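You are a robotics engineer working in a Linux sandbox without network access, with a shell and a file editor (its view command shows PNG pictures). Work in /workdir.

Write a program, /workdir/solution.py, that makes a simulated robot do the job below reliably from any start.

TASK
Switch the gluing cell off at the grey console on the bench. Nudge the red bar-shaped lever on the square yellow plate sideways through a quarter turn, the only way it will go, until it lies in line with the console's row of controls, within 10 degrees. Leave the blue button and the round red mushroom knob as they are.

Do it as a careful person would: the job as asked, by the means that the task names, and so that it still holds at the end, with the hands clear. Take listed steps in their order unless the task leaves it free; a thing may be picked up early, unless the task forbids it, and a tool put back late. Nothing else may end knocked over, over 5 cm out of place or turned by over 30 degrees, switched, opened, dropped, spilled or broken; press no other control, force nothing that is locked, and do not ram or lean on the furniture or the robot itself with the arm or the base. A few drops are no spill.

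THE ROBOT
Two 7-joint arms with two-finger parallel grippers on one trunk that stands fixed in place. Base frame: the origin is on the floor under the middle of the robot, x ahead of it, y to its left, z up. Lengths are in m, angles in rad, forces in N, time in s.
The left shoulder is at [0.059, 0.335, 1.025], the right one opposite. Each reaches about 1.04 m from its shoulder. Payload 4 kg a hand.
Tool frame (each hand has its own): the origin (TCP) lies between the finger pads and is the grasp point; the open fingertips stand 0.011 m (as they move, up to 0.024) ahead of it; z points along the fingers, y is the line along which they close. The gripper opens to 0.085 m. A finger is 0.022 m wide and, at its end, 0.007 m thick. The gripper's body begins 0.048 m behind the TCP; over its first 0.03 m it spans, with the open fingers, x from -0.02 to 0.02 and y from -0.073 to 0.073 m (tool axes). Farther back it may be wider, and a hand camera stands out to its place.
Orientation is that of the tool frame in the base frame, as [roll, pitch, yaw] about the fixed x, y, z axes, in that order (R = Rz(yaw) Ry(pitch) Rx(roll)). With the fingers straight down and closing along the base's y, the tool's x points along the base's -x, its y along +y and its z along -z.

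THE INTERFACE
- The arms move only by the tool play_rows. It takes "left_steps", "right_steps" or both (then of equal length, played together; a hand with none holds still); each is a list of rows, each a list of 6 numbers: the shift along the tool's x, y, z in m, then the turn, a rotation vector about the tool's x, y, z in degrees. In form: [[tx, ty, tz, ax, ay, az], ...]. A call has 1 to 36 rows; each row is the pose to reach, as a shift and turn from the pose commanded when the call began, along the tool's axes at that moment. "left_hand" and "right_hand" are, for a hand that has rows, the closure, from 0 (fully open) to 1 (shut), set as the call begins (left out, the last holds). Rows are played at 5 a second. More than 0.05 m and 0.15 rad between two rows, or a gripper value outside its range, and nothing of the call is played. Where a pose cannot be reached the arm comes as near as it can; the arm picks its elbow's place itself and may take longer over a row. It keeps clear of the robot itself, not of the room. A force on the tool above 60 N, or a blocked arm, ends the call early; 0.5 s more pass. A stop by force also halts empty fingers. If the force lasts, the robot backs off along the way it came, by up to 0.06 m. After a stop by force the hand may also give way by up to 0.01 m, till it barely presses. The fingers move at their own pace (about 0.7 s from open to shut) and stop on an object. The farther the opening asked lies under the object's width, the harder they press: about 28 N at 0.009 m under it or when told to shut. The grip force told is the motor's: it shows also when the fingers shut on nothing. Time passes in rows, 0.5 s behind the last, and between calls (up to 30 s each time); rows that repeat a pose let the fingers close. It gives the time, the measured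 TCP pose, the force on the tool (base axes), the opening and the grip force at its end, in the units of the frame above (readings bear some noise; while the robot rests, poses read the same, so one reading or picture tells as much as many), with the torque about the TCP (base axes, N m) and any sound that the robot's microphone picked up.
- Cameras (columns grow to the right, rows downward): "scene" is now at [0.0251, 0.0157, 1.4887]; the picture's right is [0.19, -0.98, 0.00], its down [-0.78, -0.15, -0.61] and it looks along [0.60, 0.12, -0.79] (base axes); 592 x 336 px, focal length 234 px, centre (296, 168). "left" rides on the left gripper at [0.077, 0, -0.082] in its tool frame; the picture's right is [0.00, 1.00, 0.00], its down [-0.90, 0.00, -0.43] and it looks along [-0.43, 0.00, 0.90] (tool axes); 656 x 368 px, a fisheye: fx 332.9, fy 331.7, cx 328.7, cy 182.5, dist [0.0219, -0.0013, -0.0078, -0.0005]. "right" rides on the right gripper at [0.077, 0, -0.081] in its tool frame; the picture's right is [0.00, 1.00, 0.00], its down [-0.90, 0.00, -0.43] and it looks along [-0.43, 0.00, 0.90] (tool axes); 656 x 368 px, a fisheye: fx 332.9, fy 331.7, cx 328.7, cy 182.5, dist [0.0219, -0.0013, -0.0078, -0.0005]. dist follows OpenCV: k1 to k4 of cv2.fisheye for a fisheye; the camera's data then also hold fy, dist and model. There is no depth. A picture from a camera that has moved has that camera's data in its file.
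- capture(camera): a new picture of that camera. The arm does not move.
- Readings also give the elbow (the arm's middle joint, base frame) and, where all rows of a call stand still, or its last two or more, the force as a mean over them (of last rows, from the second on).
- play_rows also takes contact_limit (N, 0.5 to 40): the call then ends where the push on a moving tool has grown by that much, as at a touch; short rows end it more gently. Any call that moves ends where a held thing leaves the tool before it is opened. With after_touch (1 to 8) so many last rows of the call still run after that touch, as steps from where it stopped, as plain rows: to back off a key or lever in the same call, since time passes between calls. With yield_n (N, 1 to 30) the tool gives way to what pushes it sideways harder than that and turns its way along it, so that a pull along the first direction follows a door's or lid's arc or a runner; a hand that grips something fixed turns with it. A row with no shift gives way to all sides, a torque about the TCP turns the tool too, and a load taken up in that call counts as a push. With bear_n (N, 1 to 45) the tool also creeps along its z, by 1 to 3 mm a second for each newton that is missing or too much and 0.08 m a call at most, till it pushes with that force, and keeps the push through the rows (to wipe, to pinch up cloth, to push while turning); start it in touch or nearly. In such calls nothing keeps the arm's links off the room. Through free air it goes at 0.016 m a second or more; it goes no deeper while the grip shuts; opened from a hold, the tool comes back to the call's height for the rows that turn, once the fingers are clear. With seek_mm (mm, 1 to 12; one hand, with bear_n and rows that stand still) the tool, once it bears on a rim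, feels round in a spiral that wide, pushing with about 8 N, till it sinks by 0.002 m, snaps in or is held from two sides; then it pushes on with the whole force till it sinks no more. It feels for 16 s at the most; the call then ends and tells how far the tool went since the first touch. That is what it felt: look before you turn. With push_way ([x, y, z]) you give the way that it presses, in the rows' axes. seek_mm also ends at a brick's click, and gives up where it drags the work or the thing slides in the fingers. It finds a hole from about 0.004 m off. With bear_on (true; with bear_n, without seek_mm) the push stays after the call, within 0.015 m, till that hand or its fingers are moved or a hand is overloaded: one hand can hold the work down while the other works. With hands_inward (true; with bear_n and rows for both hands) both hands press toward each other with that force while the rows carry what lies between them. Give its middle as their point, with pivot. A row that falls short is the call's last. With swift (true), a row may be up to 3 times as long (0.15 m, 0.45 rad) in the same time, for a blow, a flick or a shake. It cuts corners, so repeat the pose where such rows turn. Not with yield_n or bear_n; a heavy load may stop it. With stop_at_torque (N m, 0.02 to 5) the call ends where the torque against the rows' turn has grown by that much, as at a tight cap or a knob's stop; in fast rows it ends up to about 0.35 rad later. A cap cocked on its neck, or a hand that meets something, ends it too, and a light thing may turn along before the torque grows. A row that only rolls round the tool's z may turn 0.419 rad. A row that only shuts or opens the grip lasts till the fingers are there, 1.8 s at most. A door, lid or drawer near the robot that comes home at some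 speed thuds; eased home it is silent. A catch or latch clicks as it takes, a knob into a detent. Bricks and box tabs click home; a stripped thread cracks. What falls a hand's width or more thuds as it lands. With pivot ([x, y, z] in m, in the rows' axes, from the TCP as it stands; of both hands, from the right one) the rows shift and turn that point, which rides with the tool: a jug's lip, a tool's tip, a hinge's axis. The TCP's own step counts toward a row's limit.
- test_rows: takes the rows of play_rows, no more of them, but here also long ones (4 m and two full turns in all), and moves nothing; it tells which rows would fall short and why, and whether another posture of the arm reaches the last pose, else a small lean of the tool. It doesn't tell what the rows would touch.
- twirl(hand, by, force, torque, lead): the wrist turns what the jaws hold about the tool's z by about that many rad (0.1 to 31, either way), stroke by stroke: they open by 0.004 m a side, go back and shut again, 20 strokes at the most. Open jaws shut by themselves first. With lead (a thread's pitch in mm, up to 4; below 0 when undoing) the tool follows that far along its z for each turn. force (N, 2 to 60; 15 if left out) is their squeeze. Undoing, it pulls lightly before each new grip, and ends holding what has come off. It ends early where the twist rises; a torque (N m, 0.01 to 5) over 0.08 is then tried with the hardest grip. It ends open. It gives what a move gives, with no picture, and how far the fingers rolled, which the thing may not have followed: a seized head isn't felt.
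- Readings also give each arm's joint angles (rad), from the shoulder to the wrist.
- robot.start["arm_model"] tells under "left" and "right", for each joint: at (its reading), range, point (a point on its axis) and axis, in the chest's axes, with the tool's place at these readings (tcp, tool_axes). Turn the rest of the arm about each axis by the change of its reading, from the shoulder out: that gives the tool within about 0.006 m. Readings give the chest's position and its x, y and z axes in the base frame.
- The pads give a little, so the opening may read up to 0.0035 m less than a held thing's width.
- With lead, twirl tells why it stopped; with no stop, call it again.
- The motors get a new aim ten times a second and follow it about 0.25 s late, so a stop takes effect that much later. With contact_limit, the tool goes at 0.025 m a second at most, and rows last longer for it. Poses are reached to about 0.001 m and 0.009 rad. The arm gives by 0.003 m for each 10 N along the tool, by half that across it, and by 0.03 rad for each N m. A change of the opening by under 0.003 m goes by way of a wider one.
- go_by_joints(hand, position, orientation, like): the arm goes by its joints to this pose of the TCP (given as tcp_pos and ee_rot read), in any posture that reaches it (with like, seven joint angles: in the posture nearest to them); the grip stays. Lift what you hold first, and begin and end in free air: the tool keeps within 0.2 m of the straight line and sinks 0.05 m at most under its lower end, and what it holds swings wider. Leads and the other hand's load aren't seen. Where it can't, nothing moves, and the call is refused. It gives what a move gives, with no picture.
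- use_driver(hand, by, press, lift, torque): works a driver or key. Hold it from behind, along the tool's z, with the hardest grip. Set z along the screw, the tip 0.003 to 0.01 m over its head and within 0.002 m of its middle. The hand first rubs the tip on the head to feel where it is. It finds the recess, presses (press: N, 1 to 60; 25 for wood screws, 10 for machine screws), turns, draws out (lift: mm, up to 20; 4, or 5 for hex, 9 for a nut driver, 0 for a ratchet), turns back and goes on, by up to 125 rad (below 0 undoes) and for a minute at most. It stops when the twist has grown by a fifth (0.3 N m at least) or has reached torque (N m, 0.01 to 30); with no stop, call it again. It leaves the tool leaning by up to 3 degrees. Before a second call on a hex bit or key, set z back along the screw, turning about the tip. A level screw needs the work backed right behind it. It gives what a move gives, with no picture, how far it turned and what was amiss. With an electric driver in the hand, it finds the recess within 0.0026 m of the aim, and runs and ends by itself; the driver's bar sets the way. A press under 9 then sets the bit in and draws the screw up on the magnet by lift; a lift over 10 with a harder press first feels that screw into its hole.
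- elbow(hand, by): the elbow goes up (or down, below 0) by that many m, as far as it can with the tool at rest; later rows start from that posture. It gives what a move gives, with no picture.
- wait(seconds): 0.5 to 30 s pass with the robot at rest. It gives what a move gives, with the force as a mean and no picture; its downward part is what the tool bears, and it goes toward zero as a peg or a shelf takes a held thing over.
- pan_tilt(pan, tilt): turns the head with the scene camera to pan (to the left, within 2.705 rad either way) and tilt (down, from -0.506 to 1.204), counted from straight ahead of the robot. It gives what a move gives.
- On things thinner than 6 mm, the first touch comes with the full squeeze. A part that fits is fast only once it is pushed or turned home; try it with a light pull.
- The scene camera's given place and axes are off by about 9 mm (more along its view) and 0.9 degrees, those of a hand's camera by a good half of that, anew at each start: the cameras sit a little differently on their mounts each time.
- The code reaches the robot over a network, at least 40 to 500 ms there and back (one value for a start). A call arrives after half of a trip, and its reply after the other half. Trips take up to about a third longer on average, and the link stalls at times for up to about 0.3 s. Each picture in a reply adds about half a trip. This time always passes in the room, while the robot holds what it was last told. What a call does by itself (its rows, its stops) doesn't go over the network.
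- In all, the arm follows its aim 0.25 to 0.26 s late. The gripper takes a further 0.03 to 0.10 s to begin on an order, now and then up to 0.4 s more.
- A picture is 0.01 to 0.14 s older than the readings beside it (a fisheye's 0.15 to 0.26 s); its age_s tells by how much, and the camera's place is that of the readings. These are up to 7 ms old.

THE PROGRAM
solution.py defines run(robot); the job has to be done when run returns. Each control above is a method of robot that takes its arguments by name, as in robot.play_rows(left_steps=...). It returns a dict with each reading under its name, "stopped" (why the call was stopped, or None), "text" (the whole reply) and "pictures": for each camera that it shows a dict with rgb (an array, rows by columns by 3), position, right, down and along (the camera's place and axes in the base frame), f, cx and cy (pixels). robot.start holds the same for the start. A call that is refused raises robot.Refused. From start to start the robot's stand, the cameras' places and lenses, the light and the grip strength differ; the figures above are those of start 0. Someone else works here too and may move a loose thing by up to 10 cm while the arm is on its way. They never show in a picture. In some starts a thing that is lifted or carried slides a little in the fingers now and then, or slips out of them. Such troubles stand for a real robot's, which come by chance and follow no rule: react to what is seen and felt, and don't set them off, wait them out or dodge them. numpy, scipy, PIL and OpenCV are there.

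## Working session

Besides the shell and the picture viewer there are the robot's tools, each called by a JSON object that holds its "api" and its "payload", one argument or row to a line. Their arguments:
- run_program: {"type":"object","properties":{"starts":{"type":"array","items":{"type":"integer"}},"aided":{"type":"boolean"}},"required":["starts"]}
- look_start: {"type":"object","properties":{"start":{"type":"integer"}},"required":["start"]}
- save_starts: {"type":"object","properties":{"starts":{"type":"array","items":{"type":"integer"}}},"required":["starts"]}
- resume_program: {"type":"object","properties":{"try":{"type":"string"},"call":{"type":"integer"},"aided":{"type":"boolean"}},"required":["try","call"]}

Start 0 reads:
clock: 0.0
left_tcp_pos: [0.5074, 0.195, 1.0463]
left_ee_rot: [-3.141, 0.0, 3.141]
left_ft_force: [0.8, -0.3, 0.4]
left_ft_torque: [0.02, -0.01, -0.05]
left_grip_width: 0.085
left_grasp_force: 0.1
left_joint angles: [-0.14, 0.473, -0.7, 1.356, 0.302, 1.419, 2.592]
left_elbow: [0.2432, 0.3616, 1.403]
right_tcp_pos: [0.4073, -0.2132, 1.1059]
right_ee_rot: [-3.142, 0.0, 3.142]
right_ft_force: [0.0, 0.4, -0.9]
right_ft_torque: [0.01, -0.02, -0.02]
right_grip_width: 0.0854
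right_grasp_force: 0.1
right_joint angles: [-0.609, 0.351, -1.302, 1.504, 0.339, 1.541, 2.454]
right_elbow: [0.1677, -0.4204, 1.4213]
chest position: [-0.0, 0.0, 1.0247]
chest axes: [[1.0, 0.0, 0.0], [0.0, 1.0, 0.0], [0.0, 0.0, 1.0]]
head pan, tilt: [0.192, 0.913]
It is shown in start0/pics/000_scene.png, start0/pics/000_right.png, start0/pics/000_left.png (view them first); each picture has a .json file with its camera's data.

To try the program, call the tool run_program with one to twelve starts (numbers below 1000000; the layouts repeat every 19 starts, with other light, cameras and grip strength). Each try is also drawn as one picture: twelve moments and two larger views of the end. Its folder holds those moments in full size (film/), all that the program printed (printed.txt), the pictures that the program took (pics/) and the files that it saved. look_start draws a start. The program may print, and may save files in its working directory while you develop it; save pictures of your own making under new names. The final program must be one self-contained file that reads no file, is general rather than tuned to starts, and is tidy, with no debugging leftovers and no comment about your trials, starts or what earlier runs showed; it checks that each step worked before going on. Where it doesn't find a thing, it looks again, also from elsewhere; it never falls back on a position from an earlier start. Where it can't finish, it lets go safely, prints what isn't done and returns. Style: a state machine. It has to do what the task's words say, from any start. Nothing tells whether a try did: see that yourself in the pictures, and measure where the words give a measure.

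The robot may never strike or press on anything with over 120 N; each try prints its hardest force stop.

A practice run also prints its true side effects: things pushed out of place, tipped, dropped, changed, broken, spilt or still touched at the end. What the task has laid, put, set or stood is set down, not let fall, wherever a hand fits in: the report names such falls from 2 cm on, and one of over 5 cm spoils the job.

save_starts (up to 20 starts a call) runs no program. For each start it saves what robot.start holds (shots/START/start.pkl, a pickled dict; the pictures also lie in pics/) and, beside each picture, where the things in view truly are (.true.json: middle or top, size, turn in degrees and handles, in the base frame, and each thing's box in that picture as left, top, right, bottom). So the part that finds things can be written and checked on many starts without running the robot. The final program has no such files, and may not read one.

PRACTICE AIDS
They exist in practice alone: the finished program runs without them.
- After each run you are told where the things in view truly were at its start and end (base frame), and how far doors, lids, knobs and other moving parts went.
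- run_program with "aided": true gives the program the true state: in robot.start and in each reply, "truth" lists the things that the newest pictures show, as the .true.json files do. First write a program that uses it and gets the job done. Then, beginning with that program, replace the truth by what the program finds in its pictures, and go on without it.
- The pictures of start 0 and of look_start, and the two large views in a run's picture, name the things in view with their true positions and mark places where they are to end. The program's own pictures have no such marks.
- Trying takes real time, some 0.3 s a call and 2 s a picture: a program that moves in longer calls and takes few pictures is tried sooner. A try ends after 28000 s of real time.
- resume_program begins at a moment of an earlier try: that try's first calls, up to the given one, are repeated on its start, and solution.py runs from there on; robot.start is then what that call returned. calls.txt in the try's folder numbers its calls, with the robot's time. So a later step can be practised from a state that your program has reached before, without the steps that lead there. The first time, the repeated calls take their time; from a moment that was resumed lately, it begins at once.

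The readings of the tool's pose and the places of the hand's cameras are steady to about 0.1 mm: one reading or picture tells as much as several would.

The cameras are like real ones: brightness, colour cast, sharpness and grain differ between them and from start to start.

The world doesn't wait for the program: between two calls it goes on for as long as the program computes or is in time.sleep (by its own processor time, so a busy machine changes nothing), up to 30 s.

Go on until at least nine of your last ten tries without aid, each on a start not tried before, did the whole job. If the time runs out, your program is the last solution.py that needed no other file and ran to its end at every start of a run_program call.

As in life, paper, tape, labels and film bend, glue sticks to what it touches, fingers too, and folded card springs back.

```bash
cd /workdir; ls -laR . | head -50; cat start0/pics/*.json
```

```text
.:
total 16
drwxr-xr-x  4 agent agent 4096 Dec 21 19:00 .
drwxr-xr-x 22 root  root  4096 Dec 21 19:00 ..
drwxr-xr-x  2 agent agent 4096 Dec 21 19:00 pics
drwxr-xr-x  3 agent agent 4096 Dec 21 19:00 start0

./pics:
total 8
drwxr-xr-x 2 agent agent 4096 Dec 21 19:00 .
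drwxr-xr-x 4 agent agent 4096 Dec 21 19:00 ..

./start0:
total 12
drwxr-xr-x 3 agent agent 4096 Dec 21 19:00 .
drwxr-xr-x 4 agent agent 4096 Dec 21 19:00 ..
drwxr-xr-x 2 agent agent 4096 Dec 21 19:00 pics

./start0/pics:
total 940
drwxr-xr-x 2 agent agent   4096 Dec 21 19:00 .
drwxr-xr-x 3 agent agent   4096 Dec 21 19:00 ..
-rw-r--r-- 1 agent agent    273 Jan  1  1970 000_left.json
-rw-r--r-- 1 agent agent 314951 Jan  1  1970 000_left.png
-rw-r--r-- 1 agent agent    272 Jan  1  1970 000_right.json
-rw-r--r-- 1 agent agent 338675 Jan  1  1970 000_right.png
-rw-r--r-- 1 agent agent    196 Jan  1  1970 000_scene.json
-rw-r--r-- 1 agent agent 284689 Jan  1  1970 000_scene.png
{"position": [0.4304, 0.1941, 1.1275], "right": [-0.0004, 1.0, 0.0001], "down": [0.9022, 0.0003, 0.4313], "along": [0.4313, 0.0003, -0.9022], "f": 332.9, "cx": 328.7, "cy": 182.5, "fy": 331.7, "dist": [0.0219, -0.0013, -0.0078, -0.0005], "model": "fisheye", "age_s": 0.188}{"position": [0.3316, -0.2137, 1.1865], "right": [-0.0003, 1.0, 0.0009], "down": [0.902, -0.0001, 0.4317], "along": [0.4317, 0.001, -0.902], "f": 332.9, "cx": 328.7, "cy": 182.5, "fy": 331.7, "dist": [0.0219, -0.0013, -0.0078, -0.0005], "model": "fisheye", "age_s": 0.233}{"position": [0.0251, 0.0157, 1.4887], "right": [0.1904, -0.9817, 0.0], "down": [-0.7771, -0.1507, -0.611], "along": [0.5999, 0.1163, -0.7916], "f": 234.3, "cx": 296.0, "cy": 168.0, "age_s": 0.05}
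```

View /workdir/start0/pics/000_scene.png

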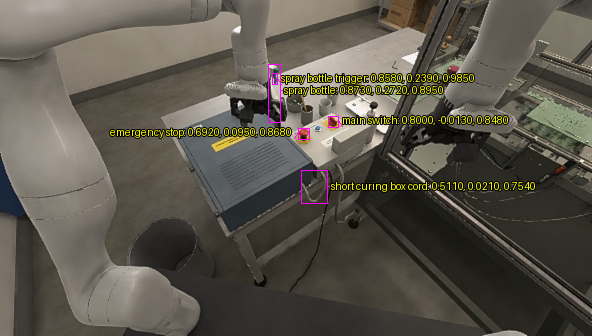

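View /workdir/start0/pics/000_right.png

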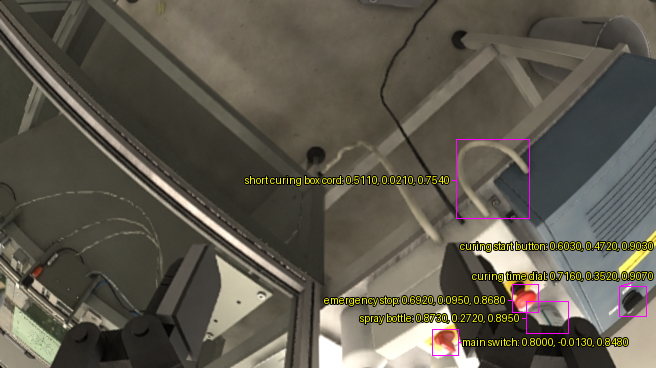

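View /workdir/start0/pics/000_left.png

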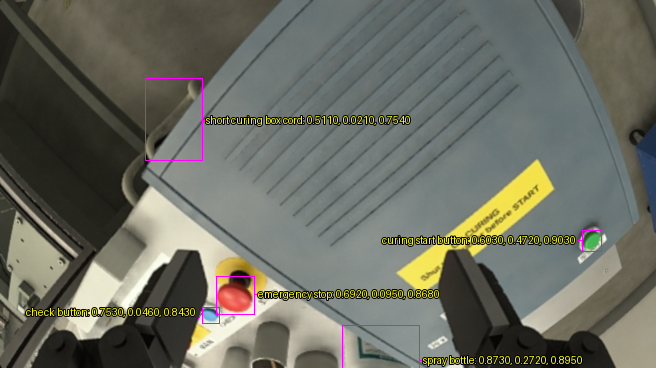

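{"api": "save_starts", "payload": {
  "starts": [0,1,2,3,4,5,6,7,8,9,10,11,12,13,14,15,16,17,18]
}}

```text
shots/0: start.pkl, pics/000_scene.true.json, pics/000_right.true.json, pics/000_left.true.json
shots/1: start.pkl, pics/000_scene.true.json, pics/000_right.true.json, pics/000_left.true.json
shots/2: start.pkl, pics/000_scene.true.json, pics/000_right.true.json, pics/000_left.true.json
shots/3: start.pkl, pics/000_scene.true.json, pics/000_right.true.json, pics/000_left.true.json
shots/4: start.pkl, pics/000_scene.true.json, pics/000_right.true.json, pics/000_left.true.json
shots/5: start.pkl, pics/000_scene.true.json, pics/000_right.true.json, pics/000_left.true.json
shots/6: start.pkl, pics/000_scene.true.json, pics/000_right.true.json, pics/000_left.true.json
shots/7: start.pkl, pics/000_scene.true.json, pics/000_right.true.json, pics/000_left.true.json
shots/8: start.pkl, pics/000_scene.true.json, pics/000_right.true.json, pics/000_left.true.json
shots/9: start.pkl, pics/000_scene.true.json, pics/000_right.true.json, pics/000_left.true.json
shots/10: start.pkl, pics/000_scene.true.json, pics/000_right.true.json, pics/000_left.true.json
shots/11: start.pkl, pics/000_scene.true.json, pics/000_right.true.json, pics/000_left.true.json
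shots/12: start.pkl, pics/000_scene.true.json, pics/000_right.true.json, pics/000_left.true.json
shots/13: start.pkl, pics/000_scene.true.json, pics/000_right.true.json, pics/000_left.true.json
shots/14: start.pkl, pics/000_scene.true.json, pics/000_right.true.json, pics/000_left.true.json
shots/15: start.pkl, pics/000_scene.true.json, pics/000_right.true.json, pics/000_left.true.json
shots/16: start.pkl, pics/000_scene.true.json, pics/000_right.true.json, pics/000_left.true.json
shots/17: start.pkl, pics/000_scene.true.json, pics/000_right.true.json, pics/000_left.true.json
shots/18: start.pkl, pics/000_scene.true.json, pics/000_right.true.json, pics/000_left.true.json
```

```bash
cd /workdir; ls -R shots | head -40; cat shots/0/pics/*.true.json; nproc; python3 -c "import cv2,numpy,scipy;print(cv2.__version__,numpy.__version__,scipy.__version__)"; pip list 2>/dev/null | head -50
```

```text
shots:
0
1
10
11
12
13
14
15
16
17
18
2
3
4
5
6
7
8
9

shots/0:
pics
start.pkl

shots/0/pics:
000_left.json
000_left.png
000_left.true.json
000_right.json
000_right.png
000_right.true.json
000_scene.json
000_scene.png
000_scene.true.json

shots/1:
pics
start.pkl

{"time_s": 0.0, "things": [{"name": "main switch", "centre": [0.8, -0.013, 0.848], "handles": [[0.8, -0.013, 0.854]], "moves": "turns", "axis": [0.0, 0.0, -1.0], "pivot": [0.8, -0.013, 0.836], "now": 90.0, "shut_open": [0.0, 90.0]}, {"name": "emergency stop", "centre": [0.692, 0.095, 0.868], "handles": [[0.692, 0.095, 0.87]], "moves": "slides", "axis": [0.0, 0.0, -1.0], "now": 0.0, "shut_open": [0.0, 0.007], "box": [216, 276, 254, 314]}, {"name": "curing time dial", "centre": [0.716, 0.352, 0.907], "handles": [[0.716, 0.352, 0.913]], "moves": "turns", "axis": [0.0, 0.0, -1.0], "pivot": [0.716, 0.352, 0.895], "now": 0.0, "shut_open":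 [0.0, 90.0]}, {"name": "curing start button", "centre": [0.603, 0.472, 0.903], "handles": [[0.603, 0.472, 0.907]], "moves": "slides", "axis": [0.0, 0.0, -1.0], "now": -0.0, "shut_open": [0.0, 0.004], "box": [582, 230, 601, 251]}, {"name": "short curing box cord", "centre": [0.511, 0.021, 0.754], "corners": [[0.478, 0.049, 0.77], [0.536, -0.011, 0.77], [0.564, 0.015, 0.81], [0.5, 0.073, 0.8]], "top_z": 0.81, "box": [145, 78, 202, 160]}, {"name": "check button", "centre": [0.753, 0.046, 0.843], "handles": [[0.753, 0.046, 0.847]], "moves": "slides", "axis": [0.0, 0.0, -1.0], "now": -0.0, "shut_open": [0.0, 0.004], "box": [202, 307, 219, 323]}, {"name": "spray bottle trigger", "centre": [0.858, 0.239, 0.985], "handles": [[0.855, 0.233, 0.98]], "moves": "turns", "axis": [0.91, -0.42, 0.0], "pivot": [0.86, 0.243, 1.008], "now": -0.0, "shut_open": [0.0, 20.0]}, {"name": "spray bottle", "centre": [0.873, 0.272, 0.895], "size": [0.111, 0.058, 0.27], "yaw": 65.0, "tilt": 0, "foot_top_z": [0.76, 1.03], "box": [342, 325, 419, 426]}]}{"time_s": 0.0, "things": [{"name": "main switch", "centre": [0.8, -0.013, 0.848], "handles": [[0.8, -0.013, 0.854]], "moves": "turns", "axis": [0.0, 0.0, -1.0], "pivot": [0.8, -0.013, 0.836], "now": 90.0, "shut_open": [0.0, 90.0], "box": [432, 329, 458, 355]}, {"name": "emergency stop", "centre": [0.692, 0.095, 0.868], "handles": [[0.692, 0.095, 0.87]], "moves": "slides", "axis": [0.0, 0.0, -1.0], "now": 0.0, "shut_open": [0.0, 0.007], "box": [512, 284, 538, 312]}, {"name": "curing time dial", "centre": [0.716, 0.352, 0.907], "handles": [[0.716, 0.352, 0.913]], "moves": "turns", "axis": [0.0, 0.0, -1.0], "pivot": [0.716, 0.352, 0.895], "now": 0.0, "shut_open": [0.0, 90.0], "box": [619, 286, 646, 316]}, {"name": "curing start button", "centre": [0.603,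 0.472, 0.903], "handles": [[0.603, 0.472, 0.907]], "moves": "slides", "axis": [0.0, 0.0, -1.0], "now": -0.0, "shut_open": [0.0, 0.004], "box": [681, 237, 689, 250]}, {"name": "short curing box cord", "centre": [0.511, 0.021, 0.754], "corners": [[0.478, 0.049, 0.77], [0.536, -0.011, 0.77], [0.564, 0.015, 0.81], [0.5, 0.073, 0.8]], "top_z": 0.81, "box": [456, 139, 529, 218]}, {"name": "check button", "centre": [0.753, 0.046, 0.843], "handles": [[0.753, 0.046, 0.847]], "moves": "slides", "axis": [0.0, 0.0, -1.0], "now": -0.0, "shut_open": [0.0, 0.004]}, {"name": "spray bottle trigger", "centre": [0.858, 0.239, 0.985], "handles": [[0.855, 0.233, 0.98]], "moves": "turns", "axis": [0.91, -0.42, 0.0], "pivot": [0.86, 0.243, 1.008], "now": -0.0, "shut_open": [0.0, 20.0]}, {"name": "spray bottle", "centre": [0.873, 0.272, 0.895], "size": [0.111, 0.058, 0.27], "yaw": 65.0, "tilt": 0, "foot_top_z": [0.76, 1.03], "box": [526, 301, 568, 333]}]}{"time_s": 0.0, "things": [{"name": "main switch", "centre": [0.8, -0.013, 0.848], "handles": [[0.8, -0.013, 0.854]], "moves": "turns", "axis": [0.0, 0.0, -1.0], "pivot": [0.8, -0.013, 0.836], "now": 90.0, "shut_open": [0.0, 90.0], "box": [328, 116, 338, 127]}, {"name": "emergency stop", "centre": [0.692, 0.095, 0.868], "handles": [[0.692, 0.095, 0.87]], "moves": "slides", "axis": [0.0, 0.0, -1.0], "now": 0.0, "shut_open": [0.0, 0.007], "box": [298, 128, 309, 139]}, {"name": "curing time dial", "centre": [0.716, 0.352, 0.907], "handles": [[0.716, 0.352, 0.913]], "moves": "turns", "axis": [0.0, 0.0, -1.0], "pivot": [0.716, 0.352, 0.895], "now": 0.0, "shut_open": [0.0, 90.0]}, {"name": "curing start button", "centre": [0.603, 0.472, 0.903], "handles": [[0.603, 0.472, 0.907]], "moves": "slides", "axis": [0.0, 0.0, -1.0], "now": -0.0, "shut_open":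 [0.0, 0.004]}, {"name": "short curing box cord", "centre": [0.511, 0.021, 0.754], "corners": [[0.478, 0.049, 0.77], [0.536, -0.011, 0.77], [0.564, 0.015, 0.81], [0.5, 0.073, 0.8]], "top_z": 0.81, "box": [301, 170, 327, 203]}, {"name": "check button", "centre": [0.753, 0.046, 0.843], "handles": [[0.753, 0.046, 0.847]], "moves": "slides", "axis": [0.0, 0.0, -1.0], "now": -0.0, "shut_open": [0.0, 0.004]}, {"name": "spray bottle trigger", "centre": [0.858, 0.239, 0.985], "handles": [[0.855, 0.233, 0.98]], "moves": "turns", "axis": [0.91, -0.42, 0.0], "pivot": [0.86, 0.243, 1.008], "now": -0.0, "shut_open": [0.0, 20.0], "box": [272, 73, 277, 84]}, {"name": "spray bottle", "centre": [0.873, 0.272, 0.895], "size": [0.111, 0.058, 0.27], "yaw": 65.0, "tilt": 0, "foot_top_z": [0.76, 1.03], "box": [268, 64, 280, 122]}]}2
4.12.0 2.3.5 1.16.1
```

```bash
cd /workdir; cat > summ.py <<'E'
import pickle,json,numpy as np,glob,cv2
np.set_printoptions(precision=3,suppress=True,linewidth=200)
for s in range(19):
    st=pickle.load(open(f'shots/{s}/start.pkl','rb'))
    if s==0:
        for k,v in st.items():
            if k!='pictures': print(k,repr(v))
        print({c:{k:(v if k!='rgb' else v.shape) for k,v in p.items()} for c,p in st['pictures'].items()})
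    th={}
    for f in glob.glob(f'shots/{s}/pics/*.true.json'):
        for t in json.load(open(f))['things']: th[t['name']]=t
    print(s,'L',np.array(st['left_tcp_pos']),np.array(st['left_ee_rot']),'R',np.array(st['right_tcp_pos']),np.array(st['right_ee_rot']))
    for n,t in th.items(): print('    ',n,t['centre'],t.get('axis',''),t.get('now',''),t.get('shut_open',''),t.get('size',''))
E
python3 summ.py
python3 - <<'E'
import cv2,numpy as np
ims=[cv2.imread(f'/workdir/shots/{s}/pics/000_scene.png') for s in range(19)]
ims.append(ims[0]*0)
for k in range(0,20,6):
    g=ims[k:k+6]
    while len(g)<6:g.append(ims[0]*0)
    cv2.imwrite(f'/workdir/pics/m{k}.png',np.vstack([np.hstack(g[i:i+2]) for i in (0,2,4)]))
E
```

```text
stopped None
text 'clock: 0.0\nleft_tcp_pos: [0.5074, 0.195, 1.0463]\nleft_ee_rot: [-3.141, 0.0, 3.141]\nleft_ft_force: [0.8, -0.3, 0.4]\nleft_ft_torque: [0.02, -0.01, -0.05]\nleft_grip_width: 0.085\nleft_grasp_force: 0.1\nleft_joint angles: [-0.14, 0.473, -0.7, 1.356, 0.302, 1.419, 2.592]\nleft_elbow: [0.2432, 0.3616, 1.403]\nright_tcp_pos: [0.4073, -0.2132, 1.1059]\nright_ee_rot: [-3.142, 0.0, 3.142]\nright_ft_force: [0.0, 0.4, -0.9]\nright_ft_torque: [0.01, -0.02, -0.02]\nright_grip_width: 0.0854\nright_grasp_force: 0.1\nright_joint angles: [-0.609, 0.351, -1.302, 1.504, 0.339, 1.541, 2.454]\nright_elbow: [0.1677, -0.4204, 1.4213]\nchest position: [-0.0, 0.0, 1.0247]\nchest axes: [[1.0, 0.0, 0.0], [0.0, 1.0, 0.0], [0.0, 0.0, 1.0]]\nhead pan, tilt: [0.192, 0.913]'
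clock 0.0
left_tcp_pos [0.5074, 0.195, 1.0463]
left_ee_rot [-3.141, 0.0, 3.141]
left_ft_force [0.8, -0.3, 0.4]
left_ft_torque [0.02, -0.01, -0.05]
left_grip_width 0.085
left_grasp_force 0.1
left_joint angles [-0.14, 0.473, -0.7, 1.356, 0.302, 1.419, 2.592]
left_elbow [0.2432, 0.3616, 1.403]
right_tcp_pos [0.4073, -0.2132, 1.1059]
right_ee_rot [-3.142, 0.0, 3.142]
right_ft_force [0.0, 0.4, -0.9]
right_ft_torque [0.01, -0.02, -0.02]
right_grip_width 0.0854
right_grasp_force 0.1
right_joint angles [-0.609, 0.351, -1.302, 1.504, 0.339, 1.541, 2.454]
right_elbow [0.1677, -0.4204, 1.4213]
chest position [-0.0, 0.0, 1.0247]
chest axes [[1.0, 0.0, 0.0], [0.0, 1.0, 0.0], [0.0, 0.0, 1.0]]
head pan, tilt [0.192, 0.913]
arm_model {'left': {'at': [-0.13945, 0.47333, -0.69918, 1.35525, 0.30124, 1.41965, 2.59181], 'range': [[-3.05433, 3.05433], [-2.19911, 2.19911], [-3.05433, 3.05433], [0.03491, 2.53073], [-3.05433, 3.05433], [-2.04204, 2.04204], [-3.05433, 3.05433]], 'point': [[0.06, 0.33, -0.1284], [0.0593, 0.3353, 0.0], [0.1533, 0.355, 0.1873], [0.2454, 0.363, 0.3764], [0.4181, 0.25, 0.3469], [0.5073, 0.1951, 0.3309], [0.5073, 0.195, 0.1635]], 'axis': [[0.0, 0.0, -1.0], [-0.139, 0.9903, 0.0], [0.4514, 0.0634, 0.8901], [0.4608, 0.8376, -0.2934], [0.843, -0.5165, -0.1505], [0.5225, 0.8527, 0.0], [0.0001, -0.0001, -1.0]], 'slides': [False, False, False, False, False, False, False], 'tcp': [0.5073, 0.1949, 0.0214], 'tool_axes': [[-1.0, -0.0001, -0.0001], [-0.0001, 1.0, -0.0001], [0.0001, -0.0001, -1.0]]}, 'right': {'at': [-0.60912, 0.35099, -1.30219, 1.50412, 0.3379, 1.5413, 2.45463], 'range': [[-3.05433, 3.05433], [-2.19911, 2.19911], [-3.05433, 3.05433], [0.03491, 2.53073], [-3.05433, 3.05433], [-2.04204, 2.04204], [-3.05433, 3.05433]], 'point': [[0.06, -0.33, -0.1284], [0.0569, -0.3344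, 0.0], [0.1126, -0.381, 0.1976], [0.1681, -0.4177, 0.3972], [0.3255, -0.2809, 0.3934], [0.4073, -0.2137, 0.3904], [0.4073, -0.2134, 0.223]], 'axis': [[0.0, 0.0, 1.0], [0.5721, 0.8202, 0.0], [-0.282, 0.1967, -0.9391], [-0.5908, 0.7356, 0.3314], [-0.7731, -0.6337, 0.0284], [-0.6339, 0.7734, 0.0001], [-0.0008, -0.0008, 1.0]], 'slides': [False, False, False, False, False, False, False], 'tcp': [0.4074, -0.2133, 0.0809], 'tool_axes': [[-1.0, 0.0003, -0.0008], [0.0003, 1.0, 0.0008], [0.0008, 0.0008, -1.0]]}}
{'scene': {'position': array([0.025, 0.016, 1.489]), 'right': array([ 0.19 , -0.982,  0.   ]), 'down': array([-0.777, -0.151, -0.611]), 'along': array([ 0.6  ,  0.116, -0.792]), 'f': 234.3, 'cx': 296.0, 'cy': 168.0, 'age_s': 0.05, 'rgb': (336, 592, 3)}, 'right': {'position': array([ 0.332, -0.214,  1.187]), 'right': array([-0.   ,  1.   ,  0.001]), 'down': array([ 0.902, -0.   ,  0.432]), 'along': array([ 0.432,  0.001, -0.902]), 'f': 332.9, 'cx': 328.7, 'cy': 182.5, 'fy': 331.7, 'dist': array([ 0.022, -0.001, -0.008, -0.001]), 'model': 'fisheye', 'age_s': 0.233, 'rgb': (368, 656, 3)}, 'left': {'position': array([0.43 , 0.194, 1.127]), 'right': array([-0.,  1.,  0.]), 'down': array([0.902, 0.   , 0.431]), 'along': array([ 0.431,  0.   , -0.902]), 'f': 332.9, 'cx': 328.7, 'cy': 182.5, 'fy': 331.7, 'dist': array([ 0.022, -0.001, -0.008, -0.001]), 'model': 'fisheye', 'age_s': 0.188, 'rgb': (368, 656, 3)}}
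0 L [0.507 0.195 1.046] [-3.141  0.     3.141] R [ 0.407 -0.213  1.106] [-3.142  0.     3.142]
     main switch [0.8, -0.013, 0.848] [0.0, 0.0, -1.0] 90.0 [0.0, 90.0] 
     emergency stop [0.692, 0.095, 0.868] [0.0, 0.0, -1.0] 0.0 [0.0, 0.007] 
     curing time dial [0.716, 0.352, 0.907] [0.0, 0.0, -1.0] 0.0 [0.0, 90.0] 
     curing start button [0.603, 0.472, 0.903] [0.0, 0.0, -1.0] -0.0 [0.0, 0.004] 
     short curing box cord [0.511, 0.021, 0.754]    
     check button [0.753, 0.046, 0.843] [0.0, 0.0, -1.0] -0.0 [0.0, 0.004] 
     spray bottle trigger [0.858, 0.239, 0.985] [0.91, -0.42, 0.0] -0.0 [0.0, 20.0] 
     spray bottle [0.873, 0.272, 0.895]    [0.111, 0.058, 0.27]
1 L [0.483 0.247 1.056] [-3.142  0.     3.141] R [ 0.43  -0.163  1.081] [-3.141  0.    -3.141]
     main switch [0.694, 0.023, 0.848] [0.0, 0.0, -1.0] 90.0 [0.0, 90.0] 
     curing time dial [0.61, 0.387, 0.907] [0.0, 0.0, -1.0] 0.0 [0.0, 90.0] 
     emergency stop [0.586, 0.131, 0.868] [0.0, 0.0, -1.0] 0.0 [0.0, 0.007] 
     spray bottle trigger [0.752, 0.274, 0.985] [0.91, -0.42, 0.0] -0.0 [0.0, 20.0] 
     curing start button [0.497, 0.507, 0.903] [0.0, 0.0, -1.0] -0.0 [0.0, 0.004] 
     check button [0.647, 0.081, 0.843] [0.0, 0.0, -1.0] -0.0 [0.0, 0.004] 
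     glue pump [0.719, -0.108, 0.934] [0.0, 0.0, -1.0] -0.0 [0.0, 0.013] 
     spray bottle [0.767, 0.308, 0.895]    [0.111, 0.058, 0.27]
     short curing box cord [0.405, 0.056, 0.754]    
     glue pot [0.707, -0.12, 0.831]    [0.076, 0.076, 0.142]
     mixing stick [0.79, 0.154, 0.831]    [0.008, 0.008, 0.15]
     stick pot [0.778, 0.141, 0.797]    [0.056, 0.056, 0.075]
2 L [0.508 0.192 1.04 ] [3.141 0.    3.141] R [ 0.474 -0.266  1.054] [3.142 0.    3.141]
     main switch [0.73, -0.013, 0.848] [0.0, 0.0, -1.0] 90.0 [0.0, 90.0] 
     emergency stop [0.622, 0.095, 0.868] [0.0, 0.0, -1.0] 0.0 [0.0, 0.007] 
     curing time dial [0.645, 0.352, 0.907] [0.0, 0.0, -1.0] 0.0 [0.0, 90.0] 
     spray bottle trigger [0.787, 0.239, 0.985] [0.91, -0.42, 0.0] -0.0 [0.0, 20.0] 
     check button [0.682, 0.046, 0.843] [0.0, 0.0, -1.0] -0.0 [0.0, 0.004] 
     curing start button [0.532, 0.472, 0.903] [0.0, 0.0, -1.0] -0.0 [0.0, 0.004] 
     glue pump [0.755, -0.143, 0.934] [0.0, 0.0, -1.0] -0.0 [0.0, 0.013] 
     short curing box cord [0.441, 0.021, 0.754]    
     spray bottle [0.803, 0.272, 0.895]    [0.111, 0.058, 0.27]
     glue pot [0.742, -0.156, 0.831]    [0.076, 0.076, 0.142]
     mixing stick [0.825, 0.118, 0.831]    [0.008, 0.008, 0.15]
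     stick pot [0.813, 0.106, 0.797]    [0.056, 0.056, 0.075]
3 L [0.441 0.131 1.07 ] [3.141 0.    3.142] R [ 0.43  -0.162  1.074] [3.142 0.    3.141]
     main switch [0.8, -0.013, 0.848] [0.0, 0.0, -1.0] 90.0 [0.0, 90.0] 
     emergency stop [0.692, 0.095, 0.868] [0.0, 0.0, -1.0] 0.0 [0.0, 0.007] 
     short curing box cord [0.511, 0.021, 0.754]    
     curing time dial [0.716, 0.352, 0.907] [0.0, 0.0, -1.0] 0.0 [0.0, 90.0] 
     check button [0.753, 0.046, 0.843] [0.0, 0.0, -1.0] -0.0 [0.0, 0.004] 
     curing start button [0.603, 0.472, 0.903] [0.0, 0.0, -1.0] -0.0 [0.0, 0.004] 
     glue pump [0.825, -0.143, 0.934] [0.0, 0.0, -1.0] -0.0 [0.0, 0.013] 
4 L [0.424 0.178 1.117] [3.142 0.    3.142] R [ 0.427 -0.17   1.091] [-3.141  0.    -3.141]
     main switch [0.694, 0.023, 0.848] [0.0, 0.0, -1.0] 90.0 [0.0, 90.0] 
     emergency stop [0.586, 0.131, 0.868] [0.0, 0.0, -1.0] 0.0 [0.0, 0.007] 
     glue pump [0.719, -0.108, 0.934] [0.0, 0.0, -1.0] -0.0 [0.0, 0.013] 
     curing time dial [0.61, 0.387, 0.907] [0.0, 0.0, -1.0] 0.0 [0.0, 90.0] 
     check button [0.647, 0.081, 0.843] [0.0, 0.0, -1.0] -0.0 [0.0, 0.004] 
     spray bottle trigger [0.752, 0.274, 0.985] [0.91, -0.42, 0.0] -0.0 [0.0, 20.0] 
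     short curing box cord [0.405, 0.056, 0.754]    
     glue pot [0.707, -0.12, 0.831]    [0.076, 0.076, 0.142]
     curing start button [0.497, 0.507, 0.903] [0.0, 0.0, -1.0] -0.0 [0.0, 0.004] 
5 L [0.521 0.154 1.031] [-3.142  0.    -3.141] R [ 0.432 -0.157  1.061] [-3.141 -0.001  3.141]
     main switch [0.73, -0.013, 0.848] [0.0, 0.0, -1.0] 90.0 [0.0, 90.0] 
     emergency stop [0.622, 0.095, 0.868] [0.0, 0.0, -1.0] 0.0 [0.0, 0.007] 
     curing time dial [0.645, 0.352, 0.907] [0.0, 0.0, -1.0] 0.0 [0.0, 90.0] 
     check button [0.682, 0.046, 0.843] [0.0, 0.0, -1.0] -0.0 [0.0, 0.004] 
     short curing box cord [0.441, 0.021, 0.754]    
     curing start button [0.532, 0.472, 0.903] [0.0, 0.0, -1.0] -0.0 [0.0, 0.004] 
     glue pump [0.755, -0.143, 0.934] [0.0, 0.0, -1.0] -0.0 [0.0, 0.013] 
     spray bottle [0.803, 0.272, 0.895]    [0.111, 0.058, 0.27]
     mixing stick [0.825, 0.118, 0.831]    [0.008, 0.008, 0.15]
     stick pot [0.813, 0.106, 0.797]    [0.056, 0.056, 0.075]
     glue pot [0.742, -0.156, 0.831]    [0.076, 0.076, 0.142]
6 L [0.426 0.173 1.108] [-3.142  0.    -3.142] R [ 0.405 -0.218  1.094] [3.141 0.    3.142]
     main switch [0.8, -0.013, 0.848] [0.0, 0.0, -1.0] 90.0 [0.0, 90.0] 
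     emergency stop [0.692, 0.095, 0.868] [0.0, 0.0, -1.0] 0.0 [0.0, 0.007] 
     curing time dial [0.716, 0.352, 0.907] [0.0, 0.0, -1.0] 0.0 [0.0, 90.0] 
     short curing box cord [0.511, 0.021, 0.754]    
     curing start button [0.603, 0.472, 0.903] [0.0, 0.0, -1.0] -0.0 [0.0, 0.004] 
     check button [0.753, 0.046, 0.843] [0.0, 0.0, -1.0] -0.0 [0.0, 0.004] 
7 L [0.477 0.261 1.084] [3.142 0.002 3.142] R [ 0.442 -0.128  1.106] [-3.142  0.    -3.142]
     main switch [0.694, 0.023, 0.848] [0.0, 0.0, -1.0] 90.0 [0.0, 90.0] 
     curing time dial [0.61, 0.387, 0.907] [0.0, 0.0, -1.0] 0.0 [0.0, 90.0] 
     emergency stop [0.586, 0.131, 0.868] [0.0, 0.0, -1.0] 0.0 [0.0, 0.007] 
     spray bottle trigger [0.752, 0.274, 0.985] [0.91, -0.42, 0.0] -0.0 [0.0, 20.0] 
     curing start button [0.497, 0.507, 0.903] [0.0, 0.0, -1.0] -0.0 [0.0, 0.004] 
     glue pump [0.719, -0.108, 0.934] [0.0, 0.0, -1.0] -0.0 [0.0, 0.013] 
     check button [0.647, 0.081, 0.843] [0.0, 0.0, -1.0] -0.0 [0.0, 0.004] 
     spray bottle [0.767, 0.308, 0.895]    [0.111, 0.058, 0.27]
     glue pot [0.707, -0.12, 0.831]    [0.076, 0.076, 0.142]
     short curing box cord [0.405, 0.056, 0.754]    
     mixing stick [0.79, 0.154, 0.831]    [0.008, 0.008, 0.15]
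     stick pot [0.778, 0.141, 0.797]    [0.056, 0.056, 0.075]
8 L [0.428 0.169 1.077] [ 3.141  0.    -3.142] R [ 0.489 -0.238  1.054] [-3.141  0.    -3.142]
     main switch [0.73, -0.013, 0.848] [0.0, 0.0, -1.0] 90.0 [0.0, 90.0] 
     emergency stop [0.622, 0.095, 0.868] [0.0, 0.0, -1.0] 0.0 [0.0, 0.007] 
     glue pump [0.755, -0.143, 0.934] [0.0, 0.0, -1.0] -0.0 [0.0, 0.013] 
     curing time dial [0.645, 0.352, 0.907] [0.0, 0.0, -1.0] 0.0 [0.0, 90.0] 
     glue pot [0.742, -0.156, 0.831]    [0.076, 0.076, 0.142]
     short curing box cord [0.441, 0.021, 0.754]    
     curing start button [0.532, 0.472, 0.903] [0.0, 0.0, -1.0] -0.0 [0.0, 0.004] 
     check button [0.682, 0.046, 0.843] [0.0, 0.0, -1.0] -0.0 [0.0, 0.004] 
     spray bottle trigger [0.787, 0.239, 0.985] [0.91, -0.42, 0.0] -0.0 [0.0, 20.0] 
     spray bottle [0.803, 0.272, 0.895]    [0.111, 0.058, 0.27]
9 L [0.437 0.143 1.049] [ 3.141  0.    -3.141] R [ 0.491 -0.234  1.018] [ 3.142  0.002 -3.142]
     main switch [0.8, -0.013, 0.848] [0.0, 0.0, -1.0] 90.0 [0.0, 90.0] 
     emergency stop [0.692, 0.095, 0.868] [0.0, 0.0, -1.0] 0.0 [0.0, 0.007] 
     short curing box cord [0.511, 0.021, 0.754]    
     glue pump [0.825, -0.143, 0.934] [0.0, 0.0, -1.0] -0.0 [0.0, 0.013] 
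     curing time dial [0.716, 0.352, 0.907] [0.0, 0.0, -1.0] 0.0 [0.0, 90.0] 
     glue pot [0.813, -0.156, 0.831]    [0.076, 0.076, 0.142]
     check button [0.753, 0.046, 0.843] [0.0, 0.0, -1.0] -0.0 [0.0, 0.004] 
     curing start button [0.603, 0.472, 0.903] [0.0, 0.0, -1.0] -0.0 [0.0, 0.004] 
     spray bottle trigger [0.858, 0.239, 0.985] [0.91, -0.42, 0.0] -0.0 [0.0, 20.0] 
10 L [0.429 0.165 1.116] [3.141 0.    3.141] R [ 0.424 -0.177  1.097] [ 3.141  0.    -3.142]
     main switch [0.694, 0.023, 0.848] [0.0, 0.0, -1.0] 90.0 [0.0, 90.0] 
     emergency stop [0.586, 0.131, 0.868] [0.0, 0.0, -1.0] 0.0 [0.0, 0.007] 
     glue pump [0.719, -0.108, 0.934] [0.0, 0.0, -1.0] -0.0 [0.0, 0.013] 
     curing time dial [0.61, 0.387, 0.907] [0.0, 0.0, -1.0] 0.0 [0.0, 90.0] 
     check button [0.647, 0.081, 0.843] [0.0, 0.0, -1.0] -0.0 [0.0, 0.004] 
     spray bottle trigger [0.752, 0.274, 0.985] [0.91, -0.42, 0.0] -0.0 [0.0, 20.0] 
     short curing box cord [0.405, 0.056, 0.754]    
     glue pot [0.707, -0.12, 0.831]    [0.076, 0.076, 0.142]
     curing start button [0.497, 0.507, 0.903] [0.0, 0.0, -1.0] -0.0 [0.0, 0.004] 
11 L [0.432 0.157 1.071] [ 3.141  0.    -3.142] R [ 0.429 -0.165  1.109] [-3.142  0.     3.141]
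     main switch [0.73, -0.013, 0.848] [0.0, 0.0, -1.0] 90.0 [0.0, 90.0] 
     emergency stop [0.622, 0.095, 0.868] [0.0, 0.0, -1.0] 0.0 [0.0, 0.007] 
     curing time dial [0.645, 0.352, 0.907] [0.0, 0.0, -1.0] 0.0 [0.0, 90.0] 
     short curing box cord [0.441, 0.021, 0.754]    
     check button [0.682, 0.046, 0.843] [0.0, 0.0, -1.0] -0.0 [0.0, 0.004] 
     glue pump [0.755, -0.143, 0.934] [0.0, 0.0, -1.0] -0.0 [0.0, 0.013] 
     curing start button [0.532, 0.472, 0.903] [0.0, 0.0, -1.0] -0.0 [0.0, 0.004] 
     spray bottle trigger [0.787, 0.239, 0.985] [0.91, -0.42, 0.0] -0.0 [0.0, 20.0] 
     glue pot [0.742, -0.156, 0.831]    [0.076, 0.076, 0.142]
     spray bottle [0.803, 0.272, 0.895]    [0.111, 0.058, 0.27]
12 L [0.484 0.248 1.05 ] [3.141 0.002 3.141] R [ 0.426 -0.173  1.103] [-3.142  0.     3.142]
     main switch [0.694, 0.023, 0.848] [0.0, 0.0, -1.0] 90.0 [0.0, 90.0] 
     curing time dial [0.61, 0.387, 0.907] [0.0, 0.0, -1.0] 0.0 [0.0, 90.0] 
     emergency stop [0.586, 0.131, 0.868] [0.0, 0.0, -1.0] 0.0 [0.0, 0.007] 
     spray bottle trigger [0.752, 0.274, 0.985] [0.91, -0.42, 0.0] -0.0 [0.0, 20.0] 
     curing start button [0.497, 0.507, 0.903] [0.0, 0.0, -1.0] -0.0 [0.0, 0.004] 
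     check button [0.647, 0.081, 0.843] [0.0, 0.0, -1.0] -0.0 [0.0, 0.004] 
     glue pump [0.719, -0.108, 0.934] [0.0, 0.0, -1.0] -0.0 [0.0, 0.013] 
     spray bottle [0.767, 0.308, 0.895]    [0.111, 0.058, 0.27]
     short curing box cord [0.405, 0.056, 0.754]    
     mixing stick [0.79, 0.154, 0.831]    [0.008, 0.008, 0.15]
     glue pot [0.707, -0.12, 0.831]    [0.076, 0.076, 0.142]
     stick pot [0.778, 0.141, 0.797]    [0.056, 0.056, 0.075]
13 L [0.441 0.131 1.096] [ 3.142  0.    -3.141] R [ 0.423 -0.181  1.114] [3.142 0.    3.142]
     main switch [0.73, -0.013, 0.848] [0.0, 0.0, -1.0] 90.0 [0.0, 90.0] 
     emergency stop [0.622, 0.095, 0.868] [0.0, 0.0, -1.0] 0.0 [0.0, 0.007] 
     curing time dial [0.645, 0.352, 0.907] [0.0, 0.0, -1.0] 0.0 [0.0, 90.0] 
     check button [0.682, 0.046, 0.843] [0.0, 0.0, -1.0] -0.0 [0.0, 0.004] 
     short curing box cord [0.441, 0.021, 0.754]    
     glue pump [0.755, -0.143, 0.934] [0.0, 0.0, -1.0] -0.0 [0.0, 0.013] 
     curing start button [0.532, 0.472, 0.903] [0.0, 0.0, -1.0] -0.0 [0.0, 0.004] 
     glue pot [0.742, -0.156, 0.831]    [0.076, 0.076, 0.142]
14 L [0.434 0.15  1.107] [-3.141  0.     3.141] R [ 0.421 -0.185  1.08 ] [ 3.14   0.002 -3.142]
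     main switch [0.694, 0.023, 0.848] [0.0, 0.0, -1.0] 90.0 [0.0, 90.0] 
     emergency stop [0.586, 0.131, 0.868] [0.0, 0.0, -1.0] 0.0 [0.0, 0.007] 
     glue pump [0.719, -0.108, 0.934] [0.0, 0.0, -1.0] -0.0 [0.0, 0.013] 
     check button [0.647, 0.081, 0.843] [0.0, 0.0, -1.0] -0.0 [0.0, 0.004] 
     curing time dial [0.61, 0.387, 0.907] [0.0, 0.0, -1.0] 0.0 [0.0, 90.0] 
     spray bottle trigger [0.752, 0.274, 0.985] [0.91, -0.42, 0.0] -0.0 [0.0, 20.0] 
     short curing box cord [0.405, 0.056, 0.754]    
     glue pot [0.707, -0.12, 0.831]    [0.076, 0.076, 0.142]
     curing start button [0.497, 0.507, 0.903] [0.0, 0.0, -1.0] -0.0 [0.0, 0.004] 
     spray bottle [0.767, 0.308, 0.895]    [0.111, 0.058, 0.27]
15 L [0.514 0.177 1.024] [3.141 0.    3.142] R [ 0.406 -0.215  1.098] [ 3.141  0.    -3.142]
     main switch [0.73, -0.013, 0.848] [0.0, 0.0, -1.0] 90.0 [0.0, 90.0] 
     emergency stop [0.622, 0.095, 0.868] [0.0, 0.0, -1.0] 0.0 [0.0, 0.007] 
     curing time dial [0.645, 0.352, 0.907] [0.0, 0.0, -1.0] 0.0 [0.0, 90.0] 
     check button [0.682, 0.046, 0.843] [0.0, 0.0, -1.0] -0.0 [0.0, 0.004] 
     curing start button [0.532, 0.472, 0.903] [0.0, 0.0, -1.0] -0.0 [0.0, 0.004] 
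     short curing box cord [0.441, 0.021, 0.754]    
     spray bottle [0.803, 0.272, 0.895]    [0.111, 0.058, 0.27]
     mixing stick [0.825, 0.118, 0.831]    [0.008, 0.008, 0.15]
     stick pot [0.813, 0.106, 0.797]    [0.056, 0.056, 0.075]
     glue pump [0.755, -0.143, 0.934] [0.0, 0.0, -1.0] -0.0 [0.0, 0.013] 
     glue pot [0.742, -0.156, 0.831]    [0.076, 0.076, 0.142]
16 L [0.51  0.188 1.047] [-3.141  0.    -3.141] R [ 0.428 -0.169  1.056] [3.142 0.    3.142]
     main switch [0.73, -0.013, 0.848] [0.0, 0.0, -1.0] 90.0 [0.0, 90.0] 
     emergency stop [0.622, 0.095, 0.868] [0.0, 0.0, -1.0] 0.0 [0.0, 0.007] 
     curing time dial [0.645, 0.352, 0.907] [0.0, 0.0, -1.0] 0.0 [0.0, 90.0] 
     spray bottle trigger [0.787, 0.239, 0.985] [0.91, -0.42, 0.0] -0.0 [0.0, 20.0] 
     check button [0.682, 0.046, 0.843] [0.0, 0.0, -1.0] -0.0 [0.0, 0.004] 
     curing start button [0.532, 0.472, 0.903] [0.0, 0.0, -1.0] -0.0 [0.0, 0.004] 
     short curing box cord [0.441, 0.021, 0.754]    
     glue pump [0.755, -0.143, 0.934] [0.0, 0.0, -1.0] -0.0 [0.0, 0.013] 
     spray bottle [0.803, 0.272, 0.895]    [0.111, 0.058, 0.27]
     mixing stick [0.825, 0.118, 0.831]    [0.008, 0.008, 0.15]
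     glue pot [0.742, -0.156, 0.831]    [0.076, 0.076, 0.142]
     stick pot [0.813, 0.106, 0.797]    [0.056, 0.056, 0.075]
17 L [0.435 0.149 1.06 ] [-3.141  0.    -3.142] R [ 0.499 -0.215  1.059] [-3.142  0.    -3.141]
     main switch [0.73, -0.013, 0.848] [0.0, 0.0, -1.0] 90.0 [0.0, 90.0] 
     emergency stop [0.622, 0.095, 0.868] [0.0, 0.0, -1.0] 0.0 [0.0, 0.007] 
     glue pump [0.755, -0.143, 0.934] [0.0, 0.0, -1.0] -0.0 [0.0, 0.013] 
     curing time dial [0.645, 0.352, 0.907] [0.0, 0.0, -1.0] 0.0 [0.0, 90.0] 
     short curing box cord [0.441, 0.021, 0.754]    
     check button [0.682, 0.046, 0.843] [0.0, 0.0, -1.0] -0.0 [0.0, 0.004] 
     glue pot [0.742, -0.156, 0.831]    [0.076, 0.076, 0.142]
     spray bottle trigger [0.787, 0.239, 0.985] [0.91, -0.42, 0.0] -0.0 [0.0, 20.0] 
     curing start button [0.532, 0.472, 0.903] [0.0, 0.0, -1.0] -0.0 [0.0, 0.004] 
     spray bottle [0.803, 0.272, 0.895]    [0.111, 0.058, 0.27]
18 L [0.424 0.177 1.098] [ 3.141  0.    -3.141] R [ 0.436 -0.146  1.096] [ 3.142  0.    -3.142]
     main switch [0.73, -0.013, 0.848] [0.0, 0.0, -1.0] 90.0 [0.0, 90.0] 
     emergency stop [0.622, 0.095, 0.868] [0.0, 0.0, -1.0] 0.0 [0.0, 0.007] 
     curing time dial [0.645, 0.352, 0.907] [0.0, 0.0, -1.0] 0.0 [0.0, 90.0] 
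     glue pump [0.755, -0.143, 0.934] [0.0, 0.0, -1.0] -0.0 [0.0, 0.013] 
     curing start button [0.532, 0.472, 0.903] [0.0, 0.0, -1.0] -0.0 [0.0, 0.004] 
     short curing box cord [0.441, 0.021, 0.754]    
     spray bottle trigger [0.787, 0.239, 0.985] [0.91, -0.42, 0.0] -0.0 [0.0, 20.0] 
     check button [0.682, 0.046, 0.843] [0.0, 0.0, -1.0] -0.0 [0.0, 0.004] 
     glue pot [0.742, -0.156, 0.831]    [0.076, 0.076, 0.142]
```

View /workdir/pics/m0.png

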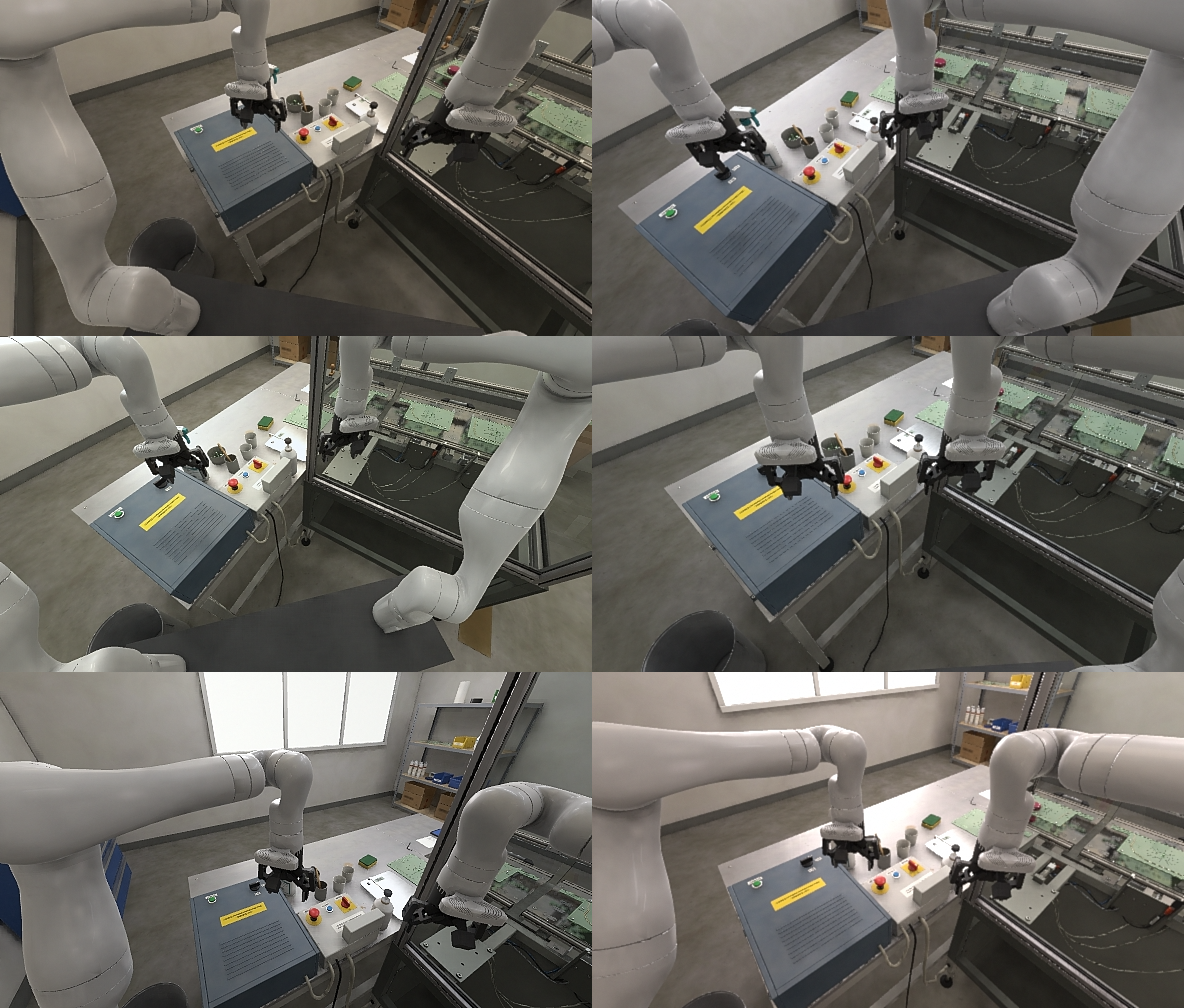

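{"api": "look_start", "payload": {
  "start": 1
}}

```text
clock: 0.0
left_tcp_pos: [0.4835, 0.2472, 1.0559]
left_ee_rot: [-3.142, 0.0, 3.141]
left_ft_force: [-0.5, -0.7, 0.0]
left_ft_torque: [-0.01, -0.01, 0.03]
left_grip_width: 0.0854
left_grasp_force: 0.1
left_joint angles: [-0.298, 0.38, -0.719, 1.452, 0.251, 1.401, 2.714]
left_elbow: [0.2051, 0.3819, 1.4171]
right_tcp_pos: [0.43, -0.1632, 1.0813]
right_ee_rot: [-3.141, 0.0, -3.141]
right_ft_force: [0.0, -0.1, -0.3]
right_ft_torque: [0.0, 0.02, 0.0]
right_grip_width: 0.0852
right_grasp_force: 0.1
right_joint angles: [0.012, 0.272, -0.548, 1.471, 0.141, 1.438, 2.58]
right_elbow: [0.1685, -0.3322, 1.427]
chest position: [-0.0001, 0.0001, 1.0248]
chest axes: [[1.0, 0.0, 0.0], [0.0, 1.0, 0.0], [0.0, 0.0, 1.0]]
head pan, tilt: [-0.227, 0.887]
pictures: runs/002_start1/pics/000_scene.png, runs/002_start1/pics/000_right.png, runs/002_start1/pics/000_left.png
```

```bash
cd /workdir; python3 - <<'E'
import cv2,numpy as np,json
T=[]
for s in range(19):
    im=cv2.imread(f'shots/{s}/pics/000_scene.png')
    th={t['name']:t for t in json.load(open(f'shots/{s}/pics/000_scene.true.json'))['things']}
    c=json.load(open(f'shots/{s}/pics/000_scene.json'))
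    p=np.array(th['main switch']['centre'])+[-0.04,0.04,0]-c['position']
    u=int(c['cx']+c['f']*p@c['right']/(p@c['along']));v=int(c['cy']+c['f']*p@c['down']/(p@c['along']))
    im=cv2.copyMakeBorder(im,50,50,50,50,0)
    T.append(cv2.resize(im[v+10:v+90,u+10:u+90],None,fx=4,fy=4,interpolation=cv2.INTER_CUBIC))
    print(s,c['f'],c['position'],th['main switch'].get('box'),th.get('emergency stop',{}).get('box'))
T.append(T[0]*0)
cv2.imwrite('pics/z.png',np.vstack([np.hstack(T[i:i+5]) for i in range(0,20,5)]))
E
```

```text
0 234.3 [0.0251, 0.0157, 1.4887] [328, 116, 338, 127] [298, 128, 309, 139]
1 241.8 [0.0262, -0.0189, 1.491] [242, 143, 253, 154] [211, 166, 223, 178]
2 208.9 [0.0228, -0.0183, 1.4865] [253, 123, 262, 133] [228, 142, 238, 152]
3 269.9 [0.03, -0.0042, 1.4934] [281, 120, 291, 132] [252, 139, 260, 151]
4 214.3 [0.039, 0.0316, 1.5207] [341, 224, 350, 236] [309, 236, 320, 247]
5 253.9 [0.0395, 0.0115, 1.5109] [316, 188, 326, 200] [282, 204, 294, 216]
6 215.6 [0.0229, -0.0103, 1.4852] [270, 104, 279, 114] [245, 121, 255, 131]
7 266.7 [0.0393, -0.0257, 1.5169] [224, 217, 236, 229] [186, 245, 201, 259]
8 249.4 [0.0278, -0.0228, 1.4944] [242, 147, 253, 157] [212, 170, 224, 181]
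9 247.3 [0.0423, 0.016, 1.5193] [328, 197, 338, 208] [300, 211, 308, 222]
10 238.3 [0.0382, 0.0301, 1.5171] [346, 210, 356, 223] [311, 223, 323, 234]
11 265.6 [0.0341, -0.0337, 1.5108] [212, 196, 225, 208] [178, 224, 193, 238]
12 257.5 [0.0281, 0.007, 1.4911] [301, 129, 311, 142] [264, 148, 277, 160]
13 247.2 [0.0396, 0.0277, 1.5192] [358, 213, 369, 226] [324, 226, 336, 238]
14 269.7 [0.0333, -0.0326, 1.5026] [205, 190, 218, 202] [171, 220, 186, 233]
15 276.8 [0.042, -0.0175, 1.5191] [257, 216, 268, 229] [221, 241, 235, 255]
16 242.9 [0.0307, 0.0372, 1.5069] [383, 187, 395, 200] [348, 196, 360, 208]
17 219.0 [0.0237, 0.0363, 1.4954] [372, 157, 383, 169] [340, 166, 351, 176]
18 242.9 [0.0283, -0.0143, 1.4925] [265, 136, 275, 147] [236, 157, 248, 168]
```

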